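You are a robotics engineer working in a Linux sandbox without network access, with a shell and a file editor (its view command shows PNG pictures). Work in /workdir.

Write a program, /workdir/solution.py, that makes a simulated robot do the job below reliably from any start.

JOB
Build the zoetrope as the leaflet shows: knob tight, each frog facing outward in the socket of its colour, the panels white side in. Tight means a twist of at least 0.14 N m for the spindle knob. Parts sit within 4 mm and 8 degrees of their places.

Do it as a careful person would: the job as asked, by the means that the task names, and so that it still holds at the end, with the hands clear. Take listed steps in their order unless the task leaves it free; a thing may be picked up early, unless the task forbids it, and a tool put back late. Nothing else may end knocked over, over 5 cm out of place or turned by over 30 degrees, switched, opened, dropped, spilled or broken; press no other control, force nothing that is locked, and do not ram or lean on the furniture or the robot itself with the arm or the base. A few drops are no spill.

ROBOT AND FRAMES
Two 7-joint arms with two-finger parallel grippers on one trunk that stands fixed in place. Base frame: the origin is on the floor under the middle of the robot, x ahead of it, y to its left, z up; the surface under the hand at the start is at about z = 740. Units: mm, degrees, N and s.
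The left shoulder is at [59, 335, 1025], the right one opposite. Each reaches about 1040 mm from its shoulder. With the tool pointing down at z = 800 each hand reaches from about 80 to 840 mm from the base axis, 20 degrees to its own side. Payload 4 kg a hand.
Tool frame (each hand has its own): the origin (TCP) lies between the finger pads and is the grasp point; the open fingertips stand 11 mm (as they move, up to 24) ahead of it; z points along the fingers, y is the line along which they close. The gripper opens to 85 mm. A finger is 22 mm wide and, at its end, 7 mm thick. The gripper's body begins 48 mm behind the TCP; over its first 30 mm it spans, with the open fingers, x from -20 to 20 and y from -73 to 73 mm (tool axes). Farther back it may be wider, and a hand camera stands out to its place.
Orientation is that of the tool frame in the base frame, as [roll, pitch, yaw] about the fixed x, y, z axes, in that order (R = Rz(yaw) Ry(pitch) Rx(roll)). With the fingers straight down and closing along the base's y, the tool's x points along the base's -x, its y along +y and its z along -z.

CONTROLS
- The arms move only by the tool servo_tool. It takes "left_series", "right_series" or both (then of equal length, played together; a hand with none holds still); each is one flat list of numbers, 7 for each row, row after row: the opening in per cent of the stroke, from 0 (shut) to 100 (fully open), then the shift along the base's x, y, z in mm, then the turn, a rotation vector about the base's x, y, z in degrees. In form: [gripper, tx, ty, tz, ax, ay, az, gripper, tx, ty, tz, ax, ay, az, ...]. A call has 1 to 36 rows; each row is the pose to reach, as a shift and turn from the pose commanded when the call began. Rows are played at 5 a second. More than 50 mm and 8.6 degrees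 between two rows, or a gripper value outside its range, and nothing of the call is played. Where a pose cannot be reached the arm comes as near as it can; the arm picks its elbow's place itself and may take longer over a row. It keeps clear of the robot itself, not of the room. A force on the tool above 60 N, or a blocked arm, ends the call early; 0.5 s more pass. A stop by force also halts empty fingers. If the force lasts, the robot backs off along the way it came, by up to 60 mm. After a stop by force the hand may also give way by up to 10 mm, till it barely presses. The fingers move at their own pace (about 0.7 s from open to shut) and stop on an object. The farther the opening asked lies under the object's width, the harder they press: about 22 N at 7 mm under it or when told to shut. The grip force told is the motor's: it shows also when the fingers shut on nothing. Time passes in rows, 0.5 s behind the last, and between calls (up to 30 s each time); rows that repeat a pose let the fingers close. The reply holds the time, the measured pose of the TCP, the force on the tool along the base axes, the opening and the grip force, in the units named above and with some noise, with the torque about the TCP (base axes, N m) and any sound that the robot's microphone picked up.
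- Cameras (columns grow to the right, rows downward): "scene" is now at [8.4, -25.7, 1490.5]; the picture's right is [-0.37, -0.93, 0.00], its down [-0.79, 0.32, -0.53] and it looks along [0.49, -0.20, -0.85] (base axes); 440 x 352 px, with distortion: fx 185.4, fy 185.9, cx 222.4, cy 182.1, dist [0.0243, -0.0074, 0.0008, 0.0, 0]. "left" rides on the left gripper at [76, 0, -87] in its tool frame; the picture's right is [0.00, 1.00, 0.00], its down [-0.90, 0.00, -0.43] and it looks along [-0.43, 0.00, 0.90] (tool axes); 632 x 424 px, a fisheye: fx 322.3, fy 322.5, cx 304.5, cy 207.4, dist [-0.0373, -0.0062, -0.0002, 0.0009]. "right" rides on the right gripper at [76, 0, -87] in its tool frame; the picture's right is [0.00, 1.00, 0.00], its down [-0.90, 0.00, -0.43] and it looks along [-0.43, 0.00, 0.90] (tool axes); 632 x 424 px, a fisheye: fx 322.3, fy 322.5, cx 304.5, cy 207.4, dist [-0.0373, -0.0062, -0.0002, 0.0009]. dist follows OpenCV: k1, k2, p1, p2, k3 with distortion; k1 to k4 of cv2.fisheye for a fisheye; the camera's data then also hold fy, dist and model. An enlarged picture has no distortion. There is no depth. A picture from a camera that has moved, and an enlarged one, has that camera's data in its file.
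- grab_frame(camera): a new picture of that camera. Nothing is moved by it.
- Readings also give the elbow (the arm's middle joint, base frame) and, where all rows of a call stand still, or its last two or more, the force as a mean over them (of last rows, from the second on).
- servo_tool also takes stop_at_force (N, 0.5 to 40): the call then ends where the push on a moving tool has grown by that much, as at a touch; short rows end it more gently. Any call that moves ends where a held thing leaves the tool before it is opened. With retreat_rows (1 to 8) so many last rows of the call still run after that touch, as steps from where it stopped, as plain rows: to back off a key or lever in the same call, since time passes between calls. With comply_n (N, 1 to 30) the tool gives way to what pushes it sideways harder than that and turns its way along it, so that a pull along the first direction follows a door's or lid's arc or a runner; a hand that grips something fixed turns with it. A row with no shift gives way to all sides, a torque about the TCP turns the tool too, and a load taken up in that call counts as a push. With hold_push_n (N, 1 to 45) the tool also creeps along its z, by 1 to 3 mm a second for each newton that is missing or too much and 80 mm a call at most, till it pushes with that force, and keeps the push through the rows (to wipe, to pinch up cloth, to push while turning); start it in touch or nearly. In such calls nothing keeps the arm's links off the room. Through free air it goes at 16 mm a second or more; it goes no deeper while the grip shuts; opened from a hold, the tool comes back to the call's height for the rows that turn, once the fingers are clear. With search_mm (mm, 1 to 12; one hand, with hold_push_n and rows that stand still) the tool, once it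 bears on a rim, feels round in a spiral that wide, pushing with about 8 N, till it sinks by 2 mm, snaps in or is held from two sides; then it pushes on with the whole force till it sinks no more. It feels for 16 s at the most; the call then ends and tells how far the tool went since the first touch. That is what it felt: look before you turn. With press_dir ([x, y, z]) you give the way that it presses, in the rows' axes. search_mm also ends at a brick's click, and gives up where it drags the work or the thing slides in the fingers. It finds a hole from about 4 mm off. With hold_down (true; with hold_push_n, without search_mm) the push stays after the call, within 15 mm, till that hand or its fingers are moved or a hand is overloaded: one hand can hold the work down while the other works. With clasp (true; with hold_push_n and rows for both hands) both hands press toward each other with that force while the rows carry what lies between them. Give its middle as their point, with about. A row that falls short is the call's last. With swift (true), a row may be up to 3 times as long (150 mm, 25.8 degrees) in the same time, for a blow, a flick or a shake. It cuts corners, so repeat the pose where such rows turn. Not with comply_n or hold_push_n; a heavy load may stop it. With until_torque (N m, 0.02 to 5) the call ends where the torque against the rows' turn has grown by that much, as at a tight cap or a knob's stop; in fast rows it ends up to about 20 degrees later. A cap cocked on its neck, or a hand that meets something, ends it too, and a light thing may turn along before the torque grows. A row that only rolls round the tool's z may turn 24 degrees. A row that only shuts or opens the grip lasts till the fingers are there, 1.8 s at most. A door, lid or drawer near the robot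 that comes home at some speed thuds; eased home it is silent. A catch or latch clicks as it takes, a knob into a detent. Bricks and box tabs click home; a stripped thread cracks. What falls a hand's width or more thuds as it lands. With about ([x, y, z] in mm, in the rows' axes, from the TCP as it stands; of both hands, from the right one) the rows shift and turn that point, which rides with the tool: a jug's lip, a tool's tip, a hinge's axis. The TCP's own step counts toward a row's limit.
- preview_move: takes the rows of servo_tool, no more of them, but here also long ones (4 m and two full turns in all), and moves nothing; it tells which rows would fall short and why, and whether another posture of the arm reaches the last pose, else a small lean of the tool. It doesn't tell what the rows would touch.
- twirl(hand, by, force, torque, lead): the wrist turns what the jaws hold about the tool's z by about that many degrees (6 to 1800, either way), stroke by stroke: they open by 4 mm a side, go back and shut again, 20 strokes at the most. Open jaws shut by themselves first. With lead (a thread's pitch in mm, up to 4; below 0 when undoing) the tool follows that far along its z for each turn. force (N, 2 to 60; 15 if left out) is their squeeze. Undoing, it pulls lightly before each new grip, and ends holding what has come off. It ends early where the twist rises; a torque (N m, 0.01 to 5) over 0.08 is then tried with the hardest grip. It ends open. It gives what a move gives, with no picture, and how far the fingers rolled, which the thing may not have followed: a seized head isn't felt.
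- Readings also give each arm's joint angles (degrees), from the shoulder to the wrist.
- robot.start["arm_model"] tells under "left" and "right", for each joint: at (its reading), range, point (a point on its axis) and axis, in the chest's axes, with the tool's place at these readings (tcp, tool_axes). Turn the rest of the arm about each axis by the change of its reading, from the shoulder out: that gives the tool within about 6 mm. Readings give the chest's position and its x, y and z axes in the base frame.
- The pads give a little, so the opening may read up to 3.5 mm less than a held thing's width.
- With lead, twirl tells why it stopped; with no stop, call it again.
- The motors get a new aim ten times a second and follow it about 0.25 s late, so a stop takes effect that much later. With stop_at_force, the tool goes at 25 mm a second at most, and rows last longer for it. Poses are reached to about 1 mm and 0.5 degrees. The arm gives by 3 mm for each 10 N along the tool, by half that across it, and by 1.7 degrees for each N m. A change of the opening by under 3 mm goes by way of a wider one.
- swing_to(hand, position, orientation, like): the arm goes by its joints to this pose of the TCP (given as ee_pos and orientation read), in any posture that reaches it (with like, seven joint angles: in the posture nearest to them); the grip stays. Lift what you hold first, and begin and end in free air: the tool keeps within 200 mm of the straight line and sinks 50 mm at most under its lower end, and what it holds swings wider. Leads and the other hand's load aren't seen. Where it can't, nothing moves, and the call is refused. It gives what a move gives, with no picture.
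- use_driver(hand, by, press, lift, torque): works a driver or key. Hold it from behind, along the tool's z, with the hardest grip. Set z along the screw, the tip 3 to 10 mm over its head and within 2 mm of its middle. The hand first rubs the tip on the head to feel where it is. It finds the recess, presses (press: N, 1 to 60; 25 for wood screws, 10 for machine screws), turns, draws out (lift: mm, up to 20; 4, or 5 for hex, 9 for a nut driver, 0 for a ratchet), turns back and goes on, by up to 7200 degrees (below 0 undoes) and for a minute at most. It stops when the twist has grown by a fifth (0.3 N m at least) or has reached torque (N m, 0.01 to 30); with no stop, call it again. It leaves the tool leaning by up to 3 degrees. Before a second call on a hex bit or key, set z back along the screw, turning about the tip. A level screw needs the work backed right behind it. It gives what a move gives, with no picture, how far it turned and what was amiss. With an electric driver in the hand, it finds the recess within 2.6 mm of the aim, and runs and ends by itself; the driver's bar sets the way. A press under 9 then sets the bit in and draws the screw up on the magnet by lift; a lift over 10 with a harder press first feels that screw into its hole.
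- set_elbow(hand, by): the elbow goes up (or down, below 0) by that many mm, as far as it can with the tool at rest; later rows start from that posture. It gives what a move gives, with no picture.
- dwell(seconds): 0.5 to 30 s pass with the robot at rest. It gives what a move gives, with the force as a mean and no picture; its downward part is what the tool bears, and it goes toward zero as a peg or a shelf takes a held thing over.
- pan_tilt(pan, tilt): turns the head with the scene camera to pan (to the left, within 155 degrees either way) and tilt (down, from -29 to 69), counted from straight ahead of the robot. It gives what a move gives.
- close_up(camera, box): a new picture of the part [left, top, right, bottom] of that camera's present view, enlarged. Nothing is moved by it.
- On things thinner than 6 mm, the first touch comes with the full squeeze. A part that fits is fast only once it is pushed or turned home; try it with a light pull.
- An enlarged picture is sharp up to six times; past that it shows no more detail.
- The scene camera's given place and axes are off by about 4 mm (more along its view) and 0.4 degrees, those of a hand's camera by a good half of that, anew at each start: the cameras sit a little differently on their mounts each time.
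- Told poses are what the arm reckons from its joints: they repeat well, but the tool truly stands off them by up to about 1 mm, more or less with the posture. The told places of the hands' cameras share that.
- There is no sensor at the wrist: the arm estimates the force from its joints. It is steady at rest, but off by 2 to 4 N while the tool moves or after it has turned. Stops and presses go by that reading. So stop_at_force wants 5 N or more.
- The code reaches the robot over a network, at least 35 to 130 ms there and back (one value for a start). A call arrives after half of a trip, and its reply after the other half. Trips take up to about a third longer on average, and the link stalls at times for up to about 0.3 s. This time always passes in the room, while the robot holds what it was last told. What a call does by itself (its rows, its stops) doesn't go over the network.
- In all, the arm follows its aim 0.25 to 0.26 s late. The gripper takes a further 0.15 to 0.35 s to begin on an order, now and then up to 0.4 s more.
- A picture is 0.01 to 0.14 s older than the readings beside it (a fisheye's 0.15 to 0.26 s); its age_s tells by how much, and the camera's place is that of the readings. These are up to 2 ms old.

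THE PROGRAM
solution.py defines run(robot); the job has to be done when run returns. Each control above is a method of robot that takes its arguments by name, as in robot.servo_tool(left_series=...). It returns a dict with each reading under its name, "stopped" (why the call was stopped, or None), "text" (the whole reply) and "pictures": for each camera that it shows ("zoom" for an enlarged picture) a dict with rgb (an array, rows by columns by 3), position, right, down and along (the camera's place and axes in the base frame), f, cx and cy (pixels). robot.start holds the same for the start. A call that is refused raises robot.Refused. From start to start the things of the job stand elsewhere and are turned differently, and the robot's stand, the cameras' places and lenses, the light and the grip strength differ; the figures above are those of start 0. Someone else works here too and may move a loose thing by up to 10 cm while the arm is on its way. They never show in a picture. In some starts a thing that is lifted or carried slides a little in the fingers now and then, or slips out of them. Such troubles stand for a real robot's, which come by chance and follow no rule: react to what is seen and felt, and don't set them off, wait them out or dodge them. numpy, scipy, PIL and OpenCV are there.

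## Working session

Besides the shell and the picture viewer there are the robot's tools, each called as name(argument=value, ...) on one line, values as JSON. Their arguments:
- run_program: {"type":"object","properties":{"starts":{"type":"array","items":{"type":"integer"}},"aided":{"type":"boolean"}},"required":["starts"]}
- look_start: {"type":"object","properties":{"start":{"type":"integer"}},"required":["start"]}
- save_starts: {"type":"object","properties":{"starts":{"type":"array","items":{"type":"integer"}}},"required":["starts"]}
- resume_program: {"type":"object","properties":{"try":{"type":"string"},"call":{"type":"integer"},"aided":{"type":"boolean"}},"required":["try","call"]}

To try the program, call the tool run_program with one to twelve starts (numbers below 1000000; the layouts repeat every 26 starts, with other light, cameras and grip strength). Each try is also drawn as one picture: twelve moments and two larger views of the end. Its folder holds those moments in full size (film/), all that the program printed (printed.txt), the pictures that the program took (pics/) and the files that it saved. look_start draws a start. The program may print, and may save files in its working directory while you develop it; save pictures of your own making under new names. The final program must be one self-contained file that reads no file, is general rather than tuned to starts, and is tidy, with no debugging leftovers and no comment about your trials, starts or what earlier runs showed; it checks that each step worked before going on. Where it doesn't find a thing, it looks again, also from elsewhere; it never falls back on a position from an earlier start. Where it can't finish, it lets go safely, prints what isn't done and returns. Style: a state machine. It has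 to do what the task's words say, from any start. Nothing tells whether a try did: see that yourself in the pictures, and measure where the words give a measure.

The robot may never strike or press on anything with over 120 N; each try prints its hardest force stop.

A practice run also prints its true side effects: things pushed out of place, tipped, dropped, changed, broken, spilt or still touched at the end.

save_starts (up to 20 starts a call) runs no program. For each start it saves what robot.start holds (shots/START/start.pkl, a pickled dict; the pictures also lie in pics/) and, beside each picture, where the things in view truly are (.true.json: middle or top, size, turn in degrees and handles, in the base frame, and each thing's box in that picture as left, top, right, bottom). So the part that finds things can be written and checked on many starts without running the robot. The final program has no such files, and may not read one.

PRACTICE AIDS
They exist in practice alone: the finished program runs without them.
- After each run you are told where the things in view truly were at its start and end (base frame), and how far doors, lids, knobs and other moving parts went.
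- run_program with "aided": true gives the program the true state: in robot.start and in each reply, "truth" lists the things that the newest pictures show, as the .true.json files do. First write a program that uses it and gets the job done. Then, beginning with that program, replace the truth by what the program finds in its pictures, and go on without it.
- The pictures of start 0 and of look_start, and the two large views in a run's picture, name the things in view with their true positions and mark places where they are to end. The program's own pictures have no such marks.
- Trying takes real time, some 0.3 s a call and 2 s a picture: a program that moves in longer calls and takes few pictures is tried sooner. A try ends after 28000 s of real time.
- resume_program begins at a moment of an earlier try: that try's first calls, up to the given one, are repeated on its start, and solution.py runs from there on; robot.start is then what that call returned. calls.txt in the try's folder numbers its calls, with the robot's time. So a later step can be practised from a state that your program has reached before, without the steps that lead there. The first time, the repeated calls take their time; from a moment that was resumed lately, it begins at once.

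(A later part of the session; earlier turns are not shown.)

```bash
cd /workdir && ls src tools && wc -l src/* && cat src/60_machine.py
```

```text
src:
00_head.py
10_geometry.py
15_colour.py
20_robot.py
30_parts.py
40_vision.py
45_scene.py
50_plan.py
60_machine.py

tools:
base.py
c1.py
c2.py
c3.py
cal8.pkl
cal8f.pkl
debug.py
ed.py
exp.sh
f1.py
final.sh
fit1.py
fit2.py
fit3.py
fit4.py
fit5.py
fit6.py
fit7.py
g1.py
g2.py
k1.py
k2.py
k3.py
kin.py
lib.py
mont.py
p1.py
p2.py
replay.py
s1.py
s2.py
s3.py
slides.py
st.sh
t1.py
t2.py
tr.sh
truth.py
v1.py
x.py
    18 src/00_head.py
   460 src/10_geometry.py
    58 src/15_colour.py
   237 src/20_robot.py
   323 src/30_parts.py
   315 src/40_vision.py
   229 src/45_scene.py
   215 src/50_plan.py
   520 src/60_machine.py
  2375 total
# --------------------------------------------------------------------------
# The state machine
# --------------------------------------------------------------------------

TIGHT = 0.14        # N m that the knob must take.
PATIENCE = 8        # Setbacks after which a part is given up.
SLACK = 4.0         # A part that bears on something within so much of its seat's bottom is taken to be in.
MISREADINGS = (ValueError, IndexError, ArithmeticError, cv2.error)


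class State(Enum):
    PREPARE = auto()
    SURVEY = auto()
    CHOOSE = auto()
    SEARCH = auto()
    LOCATE = auto()
    PLAN = auto()
    SPIN = auto()
    PICK = auto()
    SET_ASIDE = auto()
    HAND_OVER = auto()
    CARRY = auto()
    INSERT = auto()
    TIGHTEN = auto()
    RELEASE = auto()
    INSPECT = auto()
    RECOVER = auto()
    FINISH = auto()
    DONE = auto()


AFTER_PICK = {Way.DIRECT: State.CARRY, Way.HANDED: State.HAND_OVER, Way.ASIDE: State.SET_ASIDE}


class Builder:
    """Each state is the method of its name; it returns the next state, or raises a Setback."""

    def __init__(self, robot):
        self.rig, self.scene = Rig(robot), Scene()
        self.planner = Planner(self.rig, self.scene)
        self.arms = list(self.rig.arms.values())
        self.arm = self.rig.arms["right"]
        self.part = None            # The part that is worked on,
        self.aside = False          # whether it is only to be moved out of the way,
        self.plans = []             # the ways to do so, the chosen one first,
        self.held = None            # and its pose in the tool frame while self.arm holds it.
        self.surveyed, self.inspected = False, True
        self.setbacks = 0

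    def run(self):
        state = State.PREPARE
        while state is not State.DONE:
            state = self.step(state)
        missing = [part.name for part in self.scene.parts if not part.fitted]
        print(f"Not done: {', '.join(missing)}." if missing else "The zoetrope is built.")

    def step(self, state):
        try:
            return getattr(self, state.name.lower())()
        except (Setback, self.rig.robot.Refused) + MISREADINGS as trouble:
            print(f"{state.name.lower()}: {trouble}")
            return {State.RECOVER: State.CHOOSE, State.FINISH: State.DONE}.get(state, State.RECOVER)

    # Moves and looks that several states share.

    def load(self, arm):
        """The part that an arm holds and its pose in the tool frame, if any."""
        return (self.part, self.held) if self.held and arm is self.arm else ()

    def go(self, arm, courses):
        """Takes an arm to the start of the first course of poses that it can follow; returns that course's number."""
        for number, course in enumerate(courses):
            rows = self.planner.route(arm, course[0], *self.load(arm))
            if rows and arm.can_follow(rows, course[1:]):
                arm.follow(rows)
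                return number
        if arm.parked or not courses:
            raise NoWay(f"the {arm.side} arm finds no way")
        self.park(arm)
        return self.go(arm, courses)

    def park(self, arm):
        if not arm.parked:
            arm.follow(self.planner.route(arm, arm.park, *self.load(arm)) or arm.way_home())
        if arm.drift > 45:
            arm.swing(arm.park)

    def use(self, arm):
        """Makes room for an arm."""
        self.park(self.rig.other(arm))
        if arm.drift > 90:
            self.park(arm)

    def overview(self):
        """The table from the head camera, drawn as if seen from above at a pixel per mm."""
        for arm in self.arms:
            self.park(arm)
        tiles = [self.rig.head.zoom(block((x - 185, x + 185), (y - 185, y + 185), [TABLE]))
                 for x in (320, 680) for y in (-670, -320, 30, 380)]
        x, y, z = tiles[0].pose.p
        return redrawn(tiles, -EY, -UP, z - TABLE, (620 - y, 950 - x), (1470, 820))

    def look_twice(self, arm, thing, point, distance, radii, baseline=None):
        """Two pictures of a point from a hand camera, showing so much around it."""
        self.use(arm)
        pairs = self.planner.viewpoints(arm, thing, point, distance, baseline)
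        second = pairs[self.go(arm, pairs)][1]
        views = [arm.camera.zoom(ball(point, radii[0]))]
        arm.move(second)
        return views + [arm.camera.zoom(ball(point, radii[1]))]

    def nearest_arm(self, point):
        return min(self.arms, key=lambda arm: abs(norm((point - arm.shoulder)[:2]) - 430) + 80 * arm.parked)

    def look_at_platter(self, arm):
        platter = self.scene.platter
        view = arm.camera.zoom(platter.pose(platter.clouds[0]))
        load = self.part.clouds if self.load(arm) else []
        self.scene.measure_platter([view], [(arm.pose @ self.held)(cloud) for cloud in load])

    def look_at_part(self, arm, expected, how):
        """Measures the part near an expected pose; tells whether it is there."""
        part = self.part
        view = arm.camera.zoom(ball(expected(part.middle), part.size + 8))
        axes = fingers_down(arm.pose.yaw) if arm.pose.tilt > 135 else arm.pose.R
        pose, merit = self.scene.remeasure([view], part, expected, axes, how)
        part.pose = pose if merit > 0.75 * part.sure else expected
        return merit > 0.75 * part.sure

    def look_at_load(self):
        """Measures how the part sits in the hand."""
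        arm, part = self.arm, self.part
        if not self.holding():
            raise Setback(f"the {part.name} is no longer in the hand")
        self.look_at_part(arm, arm.pose @ self.held, IN_HAND)
        self.held = arm.pose.inv() @ part.pose

    def holding(self):
        return self.held is not None and self.arm.width > 0.4 * self.plans[0].grasp.width

    def take(self, arm, grasp, how):
        """From the standoff: looks at the part once more, closes in and grips. Returns its pose in the tool frame."""
        part, place = self.part, self.part.place
        if not self.look_at_part(arm, part.pose, how) or norm(part.place - place) > 6:
            raise Setback(f"the {part.name} is not where it was")
        tool = part.pose @ grasp.tool
        arm.move(backed(tool, 0.7 * STANDOFF), 8)
        if arm.feel(backed(tool, 5), 8, 4.0):
            raise Setback(f"the fingers met something on the way to the {part.name}")
        if arm.feel(tool, 8):
            arm.move(backed(arm.pose, 1.5))
        arm.grip(0)
        if abs(arm.width - grasp.width) > grasp.leeway:
            raise Setback(f"the fingers shut to {arm.width:.0f} mm, which is not the {part.name}")
        off = arm.pose.inv() @ tool
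        return Pose(turn(turn_vector(off.R) * EY), off.p * (1, 0, 1)) @ grasp.tool.inv()

    def let_go(self, arm, distance=STANDOFF):
        if arm.opening < arm.width - 1:
            arm.grip(arm.width + PLAY)
        arm.move(backed(arm.pose, distance), 10)

    def over_seat(self, height):
        """The tool pose that holds the part so high above the point where it enters its seat."""
        seat = self.planner.seat_for(self.arm, self.part, self.plans[0].station, self.held.inv())
        return seat.shifted(UP * (self.part.travel + height)) @ self.held.inv()

    # The states.

    def prepare(self):
        """Parks the arms, and finds how each hand camera sits from how it sees its own fingers."""
        for arm in self.arms:
            if arm.width < STROKE - 1:
                arm.grip(STROKE)
            fits = [mount_error(arm.camera.frame(), arm.pose, arm.width)]
            if not arm.parked:
                arm.follow(arm.way_home())
            self.park(arm)
            fits.append(mount_error(arm.camera.frame(), arm.pose, arm.width))
            good = [np.r_[fit.pose.p, turn_vector(fit.pose.R)] for fit in fits if fit.merit > 0.8]
            if not good:
                arm.move(Pose(arm.pose.R, (420, 250 * arm.sign, 1090)))
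                raise Setback(f"the {arm.side} camera does not show the fingers clearly")
            arm.camera.error = Pose().nudged(np.mean(good, 0))
        self.rig.call("pan_tilt", pan=-12, tilt=57)
        self.rig.head.frame()
        return State.SURVEY

    def survey(self):
        """Finds everything with the head camera, then measures the foot and the rack from close by."""
        scene, head = self.scene, self.rig.head
        top = self.overview()
        scene.spot_fixtures(top, head.zoom(ball((700, -130, 900), 370)))
        rough = scene.foot.pose
        self.measure_foot(self.rig.arms["right"])
        shift = (scene.foot.pose.p - rough.p) * (1, 1, 0)
        head.error = head.error.shifted(shift @ head.lens.told.R)
        for seen in (top, scene.leaflet, scene.rack):
            seen.pose = seen.pose.shifted(shift)
        scene.platter.pose, _ = scene.spot(top, scene.platter)
        if not scene.platter.pose:
            raise Setback("the platter was not found")
        scene.spot_board(top)
        scene.refresh(top)
        views = self.look_twice(self.rig.arms["left"], scene.rack, scene.rack.pose((30, 0, 110)), 230, (190, 190))
        scene.rack.pose, _ = fit_pose(views, scene.rack.edges, scene.rack.pose, (8, 5, 3, 1.5), LEVEL)
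        scene.fill_rack()
        for view in views:
            scene.refresh(view)
        self.surveyed = True
        return State.CHOOSE

    def measure_foot(self, arm):
        foot = self.scene.foot
        views = self.look_twice(arm, foot, foot.pose(UP * Foot.COLLAR), 250, (150, 100))
        x, y, _ = foot.pose.p
        rough, _ = find_fixture(views[0], foot, (x - 120, x + 120), (y - 120, y + 120), [0])
        pose, merit = fit_pose(views, foot.edges, rough, (3, 1.5, 0.8), (0, 0, 0.3, 30, 30, 30))
        if merit < 0.35:
            raise Setback("the foot was not found")
        foot.pose = pose

    def choose(self):
        """Picks the next part, in the leaflet's order."""
        scene, planner = self.scene, self.planner
        if not self.surveyed or self.setbacks > 8 * PATIENCE:
            return State.PREPARE if self.setbacks < 3 else State.FINISH
        if self.held:
            return State.RECOVER
        waiting = []
        for stage in scene.stages:
            waiting = [part for part in stage if not part.fitted and part.setbacks < PATIENCE]
            if waiting or (len(stage) == 1 and not stage[0].fitted):
                break
        self.part = None
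        if not self.inspected and waiting in ([], scene.panels):
            return State.INSPECT
        if not waiting:
            return State.FINISH
        blocking = [part for part in scene.small_loose_parts() if not scene.platter.fitted and part.pose
                    and part.setbacks < PATIENCE and planner.in_the_way(part)]
        self.aside = bool(blocking)
        seen = [part for part in blocking or waiting if part.pose]
        if not seen:
            self.part = waiting[0]
            return State.SEARCH
        best = {part: (planner.plans(part, self.aside) or [Plan(90, self.nearest_arm(part.place), None)])[0]
                for part in seen}
        self.part = min(seen, key=lambda part: best[part].cost + 15 * (part.setbacks // 3) + part.middle[2])
        self.arm = best[self.part].arm
        return State.LOCATE

    def search(self):
        """Looks for a lost part with the head camera, then with the hands from all over the table."""
        scene, part = self.scene, self.part
        top = self.overview()
        scene.refresh(top, part)
        fit = scene.spot(top, part)
        stops = [scene.foot.pose(UP * 110)] + list(scene.rack.pose(block((-80, 190), (30, -250, -600), [110])))
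        for point in stops:
            if fit.merit < part.sure:
                with contextlib.suppress(Setback):
                    views = self.look_twice(self.nearest_arm(point), None, point, 200, (160, 160))
                    fit = best_fit([fit] + [scene.spot(view, part) for view in views])
        if fit.merit < part.sure / 3:
            part.setbacks += 2
            raise Setback(f"the {part.name} is nowhere to be seen")
        part.pose, part.merit = fit
        return State.CHOOSE

    def locate(self):
        """Measures the part from two sides with the hand that is to take it; it may turn out to be home."""
        scene, part = self.scene, self.part
        if part is scene.platter and not scene.on_spindle(part) and (part.setbacks or self.arm.side == "left"):
            self.measure_foot(self.arm)
        on_edge = isinstance(part, Panel) and abs(part.pose.R[2, 0]) < 0.5
        views = self.look_twice(self.arm, part, part.place, 200 + part.size / 2, (part.size / 2 + 115, part.size + 15),
                                level(part.pose.yaw) if on_edge else None)
        scene.refresh(views[0], part)
        if scene.near_platter(part):
            self.look_at_platter(self.arm)
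            nearest = min(scene.stations(part), key=lambda station: norm(scene.seat(part, station).p - part.place))
            if part is not scene.knob and scene.check_seat(views, part, nearest):
                return State.CHOOSE
        fit = scene.measure(views, part)
        if fit.merit < part.sure or norm(fit.pose(part.middle) - part.place) > 25:
            pose, part.merit = best_fit([fit, scene.spot(views[0], part)])
            part.pose = pose if part.merit > part.sure / 2 else None
            raise Setback(f"the {part.name} is not where it was")
        part.pose, part.merit = fit
        if part is scene.platter and scene.is_home(part, None):
            part.fitted = True
            return State.CHOOSE
        return State.PLAN

    def plan(self):
        """Decides how to take the part."""
        self.plans = self.planner.plans(self.part, self.aside)
        if not self.plans:
            raise Setback(f"there is no way to take the {self.part.name}")
        return State.SPIN if self.plans[0].spin else State.PICK

    def spin(self):
        """Turns the platter by its hub, so that the seat comes into reach."""
        platter, angle = self.scene.platter, self.plans[0].spin
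        free = [self.rig.other(self.arm)] if self.held else [self.arm, self.rig.other(self.arm)]
        arm = next((arm for arm in free if self.planner.hub_turns(arm, angle)), free[0])
        tools, half = self.planner.hub_turns(arm, angle), Pose(turn(-UP * angle / 2))
        self.use(arm)
        arm.opening = Platter.HUB_GRASP.opening
        tool = tools[self.go(arm, [[backed(tool, 80), tool, tool @ half, tool @ half @ half] for tool in tools])]
        on_hub = platter.pose.inv() @ tool
        self.look_at_platter(arm)
        tool = platter.pose @ on_hub
        arm.move(backed(tool, 60), 10)
        if arm.feel(tool, 8, 4.0):
            raise Setback("the fingers met something on the way to the hub")
        arm.grip(Platter.HUB_GRASP.width - 4)
        arm.follow(arm.leg(tool, tool @ half) + arm.leg(tool @ half, tool @ half @ half))
        self.let_go(arm, 80)
        self.scene.place_platter(platter.pose @ Pose(turn(UP * angle)))
        self.look_at_platter(arm)
        self.part.setbacks += 0.5
        return State.CARRY if self.held else State.PLAN

    def pick(self):
        """Takes the part from where it stands or lies."""
        part, plans = self.part, [plan for plan in self.plans if not plan.spin]
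        self.arm = arm = plans[0].arm
        own = list({id(plan.grasp): plan for plan in reversed(plans) if plan.arm is arm}.values())
        own = cheapest(own, 8)
        self.use(arm)
        tools = [part.pose @ plan.grasp.tool for plan in own]
        try:
            self.plans = [own[self.go(arm, [[backed(tool, STANDOFF), tool] for tool in tools])]]
        except NoWay:
            self.plans = [plan for plan in self.plans if plan.spin or plan.arm is not arm]
            if not self.plans:
                raise
            return State.SPIN if self.plans[0].spin else State.PICK
        arm.grip(self.plans[0].grasp.opening)
        self.held = self.take(arm, self.plans[0].grasp, AT_REST)
        if part is self.scene.knob and self.scene.platter.fitted and self.scene.on_spindle(part):
            return State.TIGHTEN
        if arm.feel(arm.pose.shifted(UP * 20), 20, 4.0):
            self.held = None if self.holding() else self.held
            raise Setback(f"the {part.name} does not come free")
        return AFTER_PICK[self.plans[0].way]

    def set_aside(self):
        """Puts the part down, turned as it was, where it is not in the way."""
        arm, part = self.arm, self.part
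        part.pose = arm.pose @ self.held
        spots = self.planner.free_spots(arm, part, self.held)
        tools = [spot @ self.held.inv() for spot in spots]
        spot = spots[self.go(arm, [[tool.shifted(UP * 25), tool] for tool in tools])]
        if spot.tilt < 10:
            spot = Pose.upright(spot.p, spot.yaw)
            self.look_at_load()
        tool = spot @ self.held.inv()
        arm.move(tool.shifted(UP * 8), 8)
        arm.feel(tool.shifted(-UP * 6), 6)
        part.pose, self.held = arm.pose @ self.held, None
        part.setbacks += 0.5
        self.let_go(arm)
        return State.CHOOSE

    def hand_over(self):
        """Holds the part out to the other hand, which takes it the way that it can be built in."""
        giver, part = self.arm, self.part
        taker = self.rig.other(giver)
        self.use(giver)
        meetings = self.planner.meetings(giver, part, self.held)
        _, grasp = meetings[self.go(giver, [[pose @ self.held.inv()] for pose, _ in meetings])]
        part.pose = giver.pose @ self.held
        back = backed(part.pose @ grasp.tool, 2 * STANDOFF)
        taker.opening, views = grasp.opening, []
        for side in (-35, 35):
            self.go(taker, [[back.nudged([0, side, 0, 0, 0, 0])]])
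            views.append(taker.camera.zoom(ball(part.place, part.size + 15)))
        if not self.holding():
            raise Setback(f"the {part.name} is no longer in the hand")
        fit = self.scene.remeasure(views, part, part.pose, taker.pose.R, OFFERED)
        if isinstance(part, Frog) and fit.merit < 0.85:
            fit = best_fit([fit, find_frog(self.scene.sightings(views, part, part.place))])
        if fit.merit < 0.75 * part.sure:
            raise Setback(f"the {part.name} was not seen in the hand")
        part.pose, self.held = fit.pose, giver.pose.inv() @ fit.pose
        grasps = [grasp for _, grasp in self.planner.takeovers(giver, part, self.held)
                  if taker.room(part.pose @ grasp.tool) > 0]
        tools = [part.pose @ grasp.tool for grasp in grasps]
        grasp = grasps[self.go(taker, [[backed(tool, STANDOFF), tool] for tool in tools])]
        taker.grip(grasp.opening)
        self.held = self.take(taker, grasp, MEASURED)
        self.arm, self.plans = taker, [Plan(0, taker, grasp)]
        self.let_go(giver, 2 * STANDOFF)
        return State.CARRY

    def carry(self):
        """Brings the part over its seat, and measures both on the way down."""
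        arm, part, scene = self.arm, self.part, self.scene
        self.use(arm)
        grasp = self.plans[0].grasp._replace(tool=self.held.inv())
        plans = self.planner.with_spin(part, [Plan(0, arm, grasp)], 2.0)
        if not plans:
            raise Setback(f"the {arm.side} arm cannot bring the {part.name} to its seat")
        self.plans = plans
        if plans[0].spin:
            return State.SPIN
        seat = scene.seat(part, plans[0].station)
        beside = -20 * seat.R[:, 0] * isinstance(part, Panel)
        self.go(arm, [[self.over_seat(CRUISE - seat.p[2] - part.travel).shifted(beside), self.over_seat(-part.travel)]])
        for height in (14, 6):
            if scene.platter.fitted:
                self.look_at_platter(arm)
            self.look_at_load()
            arm.move(self.over_seat(height).shifted(beside * (height > 10)), 10)
        return State.INSERT

    def insert(self):
        """Lowers the part, in short steps at first, until it bears on the bottom of its seat."""
        arm, part = self.arm, self.part
        seat, bottom = self.scene.seat(part, self.plans[0].station), self.over_seat(-part.travel - 8)
        slack = SLACK + part.travel * (part is self.scene.knob)
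        for height in (3.5, 1.0):
            arm.feel(self.over_seat(height), 7)
        heights = [np.inf]
        while len(heights) < 2 or slack < heights[-1] < heights[-2] - 1:
            if not arm.feel(bottom, 7, max(1.0, part.travel / 25)):
                raise Setback(f"the {part.name} found nothing to bear on")
            heights.append((arm.pose @ self.held).p[2] - seat.p[2])
        self.look_at_load()
        if part.pose.p[2] - seat.p[2] > slack:
            raise Setback(f"the {part.name} ended {part.pose.p[2] - seat.p[2]:.0f} mm above its seat")
        return State.TIGHTEN if part is self.scene.knob else State.RELEASE

    def tighten(self):
        """Screws the knob down until it stops, and measures the twist that it takes."""
        arm, knob, grasp = self.arm, self.part, self.plans[0].grasp
        self.held = None
        for count in range(8):
            reply = self.rig.call("twirl", hand=arm.side, by=720, lead=Knob.LEAD, torque=1.4 * TIGHT)
            arm.opening, seat = arm.width, self.scene.seat(knob, None)
            arm.move(Pose(fingers_down(arm.pose.yaw), seat(UP * grasp.tool.p[2])))
            rest = knob.pose.p[2] - seat.p[2] - Knob.LEAD * reply["fingers rolled"] / 360
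            if not self.look_at_part(arm, seat.shifted(UP * max(0.0, rest)), SEATED):
                raise Setback("the knob is no longer on the spindle")
            if (reply["stopped"] or count > 2) and self.scene.is_home(knob, None) and self.twist(arm) > 1.2 * TIGHT:
                return State.RELEASE
        raise Setback("the knob does not get tight")

    def twist(self, arm):
        """Turns the knob against its stop with the hardest grip; returns the highest torque that it took."""
        opening, loaded = arm.opening, []
        idle = arm.steady_torque(6)
        arm.grip(0)
        while len(loaded) < 16 and max(loaded, default=idle) - idle < 2 * TIGHT:
            arm.play([arm.pose @ Pose(turn(UP * 3.0))] * 2)
            loaded.append(arm.steady_torque(2))
        arm.grip(opening)
        return max(loaded) - (idle + arm.steady_torque(6)) / 2

    def release(self):
        """Lets go, draws back and looks whether the part stayed home."""
        arm, part, scene = self.arm, self.part, self.scene
        self.held, self.inspected = None, False
        self.let_go(arm, STANDOFF + 30 * (part is scene.platter))
        if part is not scene.platter:
            self.look_at_platter(arm)
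        if not scene.check_seat([arm.camera.zoom(ball(part.place, part.size + 8))], part, self.plans[0].station):
            raise Setback(f"the {part.name} is not seen in its seat")
        scene.place_platter(Pose.upright(scene.platter.pose.p, scene.platter.pose.yaw))
        return State.CHOOSE

    def inspect(self):
        """Looks over all that is built in; a part that is not seen in its seat is taken up again."""
        scene, self.inspected = self.scene, True
        self.arm = self.nearest_arm(scene.platter.place)
        views = self.look_twice(self.arm, scene.platter, scene.platter.pose(UP * 70), 240, (125, 125))
        scene.measure_platter(views, [])
        for part in scene.frogs + scene.panels:
            if part.fitted and not scene.check_seat(views, part, part.station):
                print(f"inspect: the {part.name} is not seen in its seat")
                part.setbacks += 1
        return State.CHOOSE

    def recover(self):
        """Gets the hands clear after a setback. A part that is still held is tried again, then put down."""
        arm, part = self.arm, self.part
        self.setbacks += 1
        if part:
            part.setbacks += 1
        if self.held and not self.holding():
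            part.pose, part.merit, self.held = None, 0.0, None
        for free in self.arms:
            if not free.parked and not self.load(free):
                self.let_go(free, STANDOFF * (free.pose.p[2] < CRUISE + 180))
        if not self.held:
            return State.SEARCH if part and not part.pose and part.setbacks < PATIENCE else State.CHOOSE
        if part.setbacks > PATIENCE + 2:
            return State.FINISH
        arm.move(raised(arm.pose, laden(arm.width, part, self.held), CRUISE), 10)
        if part is self.scene.platter or part.setbacks >= PATIENCE or int(part.setbacks) % 4 == 3:
            return State.SET_ASIDE
        return AFTER_PICK[self.plans[0].way]

    def finish(self):
        """Lowers and lets go of whatever is still held, and takes both hands away."""
        if self.holding():
            while not self.arm.feel(self.arm.pose.shifted(-UP * 60), 7, 4.0) and self.arm.pose.p[2] > TABLE + 30:
                pass
            self.held = None
            self.let_go(self.arm)
        for arm in self.arms:
            self.park(arm)
        return State.DONE


def run(robot):
    Builder(robot).run()
```

```bash
cd /workdir && cat src/50_plan.py
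```

```text
# --------------------------------------------------------------------------
# Planning: which arm, which grasp, which way
# --------------------------------------------------------------------------

CRUISE = 850.0      # The hand and its load cross the table above this height.
STANDOFF = 50.0     # A grasp is looked at once more from so far back.
PLAY = 9.0          # The fingers open by so much to let go.


class Way(Enum):
    """What follows when a part has been taken."""

    DIRECT = auto()     # It goes to its seat.
    HANDED = auto()     # The other hand takes it over.
    ASIDE = auto()      # It is put down at a better place.


Plan = namedtuple("Plan", "cost arm grasp way station spin", defaults=(Way.DIRECT, None, 0.0))


def raised(tool, body, height):
    """A tool pose lifted until a body of balls in its frame is above this height."""
    return tool.shifted(UP * max(0.0, height - (tool(body[:, :3])[:, 2] - body[:, 3]).min()))


def laden(opening, part, held):
    """The balls of a gripper and of the part that it holds at this pose in the tool frame."""
    return np.r_[gripper_body(round(opening)), np.c_[held(part.body[:, :3]), part.body[:, 3]]]


def tightness(gap, room):
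    """The cost of a pose that leaves this gap to other things and this room to the arm's limits."""
    return np.inf if gap < 1.0 or room < 0 else max(0.0, 8 - gap) + max(0.0, 10 - room) / 3


def cheapest(plans, count):
    return sorted((plan for plan in plans if plan[0] < np.inf), key=lambda plan: plan[0])[:count]


class Planner:
    def __init__(self, rig, scene):
        self.rig, self.scene = rig, scene

    def route(self, arm, goal, part=None, held=None):
        """Rows that take an arm up, across and down to a pose, clear of everything; None if there is no way."""
        other, start = self.rig.other(arm), arm.pose
        solids = np.r_[self.scene.solids(part), moved(other.pose, gripper_solids(other.width))]
        body = laden(arm.width, part, held) if part else gripper_body(round(max(arm.width, arm.opening)))
        for height, detour in itertools.product(CRUISE + np.array([0, 25, 50, 85, 130, 180]), (0, -130, 130)):
            first, last = raised(start, body, height), raised(goal, body, height)
            across = arm.leg(first, last, PACE / (1 + abs(detour) / 130), arm.joints[6])
            bulge = np.sin(np.pi * eased(len(across))) * detour * min(1.0, len(across) / 18)
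            across = [pose.shifted(EX * by) for pose, by in zip(across, bulge)]
            checked = [first, last] + across[::2]
            if arm.room(*checked, winding=False) > -1 and all(clearance(solids, body, at, 15) > 14 for at in checked):
                up, down = arm.leg(start, first, PACE / 2), arm.leg(last, goal, PACE / 2)
                return up * (start.gap(first)[0] > 0) + across + down * (last.gap(goal)[0] > 0)
        return None

    def viewpoints(self, arm, thing, point, distance, baseline=None):
        """Pairs of tool poses, best first, that show a point from two sides."""
        solids, screens, found = self.scene.solids(), self.scene.solids(thing), []
        for yaw, (pitch, aside), farther in itertools.product(
                arm.pose.yaw + np.arange(0, 360, 30), ((0, 0), (0, 14), (-15, 0), (-30, 10)), (0, 50)):
            axes = fingers_down(yaw, pitch)
            middle = Pose(axes, point - axes @ (LENS + (distance + farther) * turn(-EY * aside) @ UP))
            pair = [middle.shifted(side * (axes[:, 1] if baseline is None else baseline)) for side in (-42, 42)]
            room = arm.room(*pair)
            if room > 0:
                gap = min(clearance(solids, gripper_body(STROKE), pose) for pose in pair)
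                sight = np.concatenate([np.linspace(point, pose(LENS), 14)[2:] for pose in pair])
                hidden = max(0.0, 22 - distances(screens, sight).min())
                cost = arm.pose.gap(middle)[1] / 40 + (aside - 2 * pitch + farther / 2) / 10 + hidden / 2
                found.append((tightness(gap - 16, room) + cost, sorted(pair, key=lambda pose: arm.pose.gap(pose)[0])))
        return [pair for _, pair in cheapest(found, 12)]

    def picks(self, part, grasps, count=12, more_solids=None):
        """The best ways to take a part where it is."""
        solids = self.scene.solids(part) if more_solids is None else np.r_[self.scene.solids(part), more_solids]
        covered = clearance(solids, part.body, part.pose.shifted(UP * 20), 1) < 0
        steep = [(grasp.cost + (180 - tool.tilt) / 15 + 10 * covered, grasp, tool) for grasp in grasps
                 for tool in [part.pose @ grasp.tool] if tool.R[2, 2] < -0.75]
        found = []
        for cost, grasp, tool in cheapest(steep, 600):
            if len(found) >= count and cost > found[-1].cost - 4:
                break
            gap = clearance(solids, gripper_body(grasp.opening), tool, 8)
            if gap > 1:
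                gap = min([gap, clearance(solids, gripper_body(grasp.width), tool, 8)] + [
                    clearance(solids, gripper_body(grasp.opening), backed(tool, by), 8) for by in (20, STANDOFF)])
                sight = np.linspace(part.place, backed(tool, STANDOFF)(LENS), 30)[5:]
                cost += max(0.0, 12 - distances(solids, sight).min()) / 2
                stops = tool, backed(tool, STANDOFF), raised(tool, laden(grasp.width, part, grasp.tool.inv()), CRUISE + 25)
                found = cheapest(found + [Plan(cost + 2 * arm.parked + tightness(gap, arm.room(*stops)), arm, grasp)
                                          for arm in self.rig.arms.values()], count)
        return found

    def seatings(self, part, picks, spin, daring):
        """The ways on from these picks into a seat, if the platter is first spun by this angle."""
        scene, found = self.scene, []
        axis = Pose(p=scene.foot.pose.p)
        spun = axis @ Pose(turn(UP * spin)) @ axis.inv()
        built = [thing for thing in scene.parts if thing.fitted]
        solids = np.concatenate([scene.solids(part, *built)] + [moved(spun @ it.pose, it.solids) for it in built])
        for pick, station in itertools.product(picks, scene.stations(part)):
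            tool = spun @ self.seat_for(pick.arm, part, station, pick.grasp.tool) @ pick.grasp.tool
            height = CRUISE + (50 if isinstance(part, Panel) else 25)
            room = pick.arm.room(tool, raised(tool, laden(pick.grasp.width, part, pick.grasp.tool.inv()), height))
            if room + daring > 0:
                gap = clearance(solids, gripper_body(pick.grasp.width + PLAY), tool, 8)
                found.append(pick._replace(cost=pick.cost + tightness(gap + daring, room + daring),
                                           station=station, spin=spin))
        return cheapest(found, 99)

    def seat_for(self, arm, part, station, tool):
        """A part's seat; for a round part, turned so that the arm's last joint is far from its limits."""
        seat = self.scene.seat(part, station)
        if station is None:
            wrist = arm.posture(seat @ tool)[0][6]
            seat = seat @ Pose(turn(UP * arm.sign * (wrist - np.clip(wrist, -90, 90))))
        return seat

    def with_spin(self, part, picks, daring=0.0):
        """The ways into a seat, after the least spin that brings many seats into reach, if one is needed.

        daring is how much of the margins of reach and clearance may be used up.
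        """
        def rank(plans):
            spin = plans[0].spin
            return plans[0].cost - 2 * len({plan.station for plan in plans}) + abs(spin) / 60 + (spin > 0)

        plans = self.seatings(part, picks, 0.0, daring)
        if not picks or self.scene.stations(part) == [None] or (plans and plans[0].cost < picks[0].cost + 14):
            return plans
        options = [self.seatings(part, picks, spin, daring) for spin in np.arange(-180, 180, 22.5) if spin]
        spun = min(filter(None, options), key=rank, default=[])
        return cheapest(plans + [plan._replace(cost=plan.cost + 8) for plan in spun], 99)

    def plans(self, part, aside):
        """The ways, best first, to take a part and build it in, or only to put it aside."""
        def then(way, cost, picks):
            return [pick._replace(cost=pick.cost + cost, way=way) for pick in picks]

        picks = self.picks(part, part.grasps(), 24)
        direct = [] if aside else self.with_spin(part, picks, -0.5)
        if direct or (picks and not isinstance(part, Panel)):
            return direct or then(Way.ASIDE, 30, picks)
        return (then(Way.ASIDE if aside else Way.HANDED, 30, self.picks(part, part.spare_grasps()))
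                or then(Way.ASIDE, 40, self.picks(part, part.rough_grasps())))

    def hub_turns(self, arm, spin):
        """Tool poses at which an arm can take the platter's hub and spin it, best first."""
        platter, found = self.scene.platter, []
        solids = self.scene.solids(platter, self.scene.knob)
        for yaw in np.arange(0, 360, 11.25):
            tool = platter.pose @ Pose(turn(UP * yaw)) @ Platter.HUB_GRASP.tool
            wrist = arm.posture(tool)[0][6]
            room = min(arm.room(tool, tool.shifted(UP * 100)), (168 - abs(wrist - arm.sign * spin)) / 2)
            gap = clearance(solids, gripper_body(Platter.HUB_GRASP.opening), tool, 8)
            found.append((tightness(gap, room) + abs(wrist - arm.joints[6]) / 90, tool))
        return [tool for _, tool in cheapest(found, 6)]

    @staticmethod
    def takeovers(giver, part, held):
        """The grasps, each with its cost, that keep clear of the hand that holds a part."""
        fingers = moved(held.inv(), gripper_solids(giver.width + PLAY))
        return cheapest([(grasp.cost + tightness(clearance(fingers, gripper_body(grasp.opening), grasp.tool) + 1, 10),
                          grasp) for grasp in part.grasps()], 12)

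    def meetings(self, giver, part, held):
        """Poses of a part, best first, at which the other hand can take it over, each with that hand's grasp."""
        taker, solids = self.rig.other(giver), self.scene.solids(part)
        grasps, found = self.takeovers(giver, part, held), []
        for rise, slant, roll, x, y in itertools.product((45, 20, 0, 65), (0, 25, -25), range(0, 360, 20),
                                                         (400, 470), (0, 90, -90)):
            axes = turn(UP * taker.sign * (90 + slant)) @ turn(EY * (90 - rise)) @ turn(UP * roll)
            pose = Pose(axes, (x, y, 980))
            give = pose @ held.inv()
            if give.R[2, 2] < 0.1 and give.R[1, 2] * taker.sign > 0.3:
                room = giver.room(give, backed(give, 2 * STANDOFF))
                for cost, grasp in grasps * (room > 3):
                    take = pose @ grasp.tool
                    both = min(room, taker.room(take, backed(take, 2 * STANDOFF)))
                    over_drum = norm((pose.p - self.scene.foot.pose.p)[:2]) < 220
                    found.append((cost + tightness(8, both / 2 - 2) + 3 * over_drum + abs(slant) / 25
                                  + giver.pose.gap(give)[1] / 90, pose, grasp))
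        return [(pose, grasp) for _, pose, grasp in cheapest(found, 30)
                if all(clearance(solids, gripper_body(STROKE), pose @ tool) > 25 for tool in (held.inv(), grasp.tool))]

    def in_the_way(self, part):
        """Whether a loose part would be under the platter, or too near it to be taken, once that is on."""
        drum = moved(self.scene.foot.pose, post(Platter.RADIUS + 4, 0, Foot.COLLAR + Platter.RIM))
        gap = clearance(drum, part.body, part.pose, 60)
        if gap > 50 or gap < 3:
            return gap < 3
        grasps = part.grasps() if part.pose.tilt < 20 else part.spare_grasps()
        return not self.picks(part, grasps, 1, drum)

    def free_spots(self, arm, part, held):
        """Poses, best first, at which a held part can be put down as it is turned now, in reach of both arms."""
        scene, found = self.scene, []
        if isinstance(part, Panel):
            return [part.rack_pose]
        solids = scene.solids(part)
        for spot in scene.work_area():
            under = {scene.ground(at, part) for at in spot + arc(0.6 * part.size, 0, 8)[:, 0]}
            if len(under) == 1 and norm(spot - scene.foot.pose.p) > Platter.RADIUS + 30 + part.size:
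                pose = part.pose.shifted((spot - part.place) * (1, 1, 0) + UP * (max(under) - part.lowest(part.pose)))
                tool = pose @ held.inv()
                stops = tool, tool.shifted(UP * 130)
                gap = min(clearance(solids, laden(arm.width + 20, part, held), tool.shifted(UP * 30)) - 21,
                          clearance(solids[solids[:, 11] > max(under)], part.body, pose) - 12)
                other = min(6.0, tightness(8, self.rig.other(arm).room(*stops, winding=False)))
                found.append((tightness(gap, arm.room(*stops)) + other + norm(spot - part.place) / 60, pose))
        return [pose for _, pose in cheapest(found, 6)]
```

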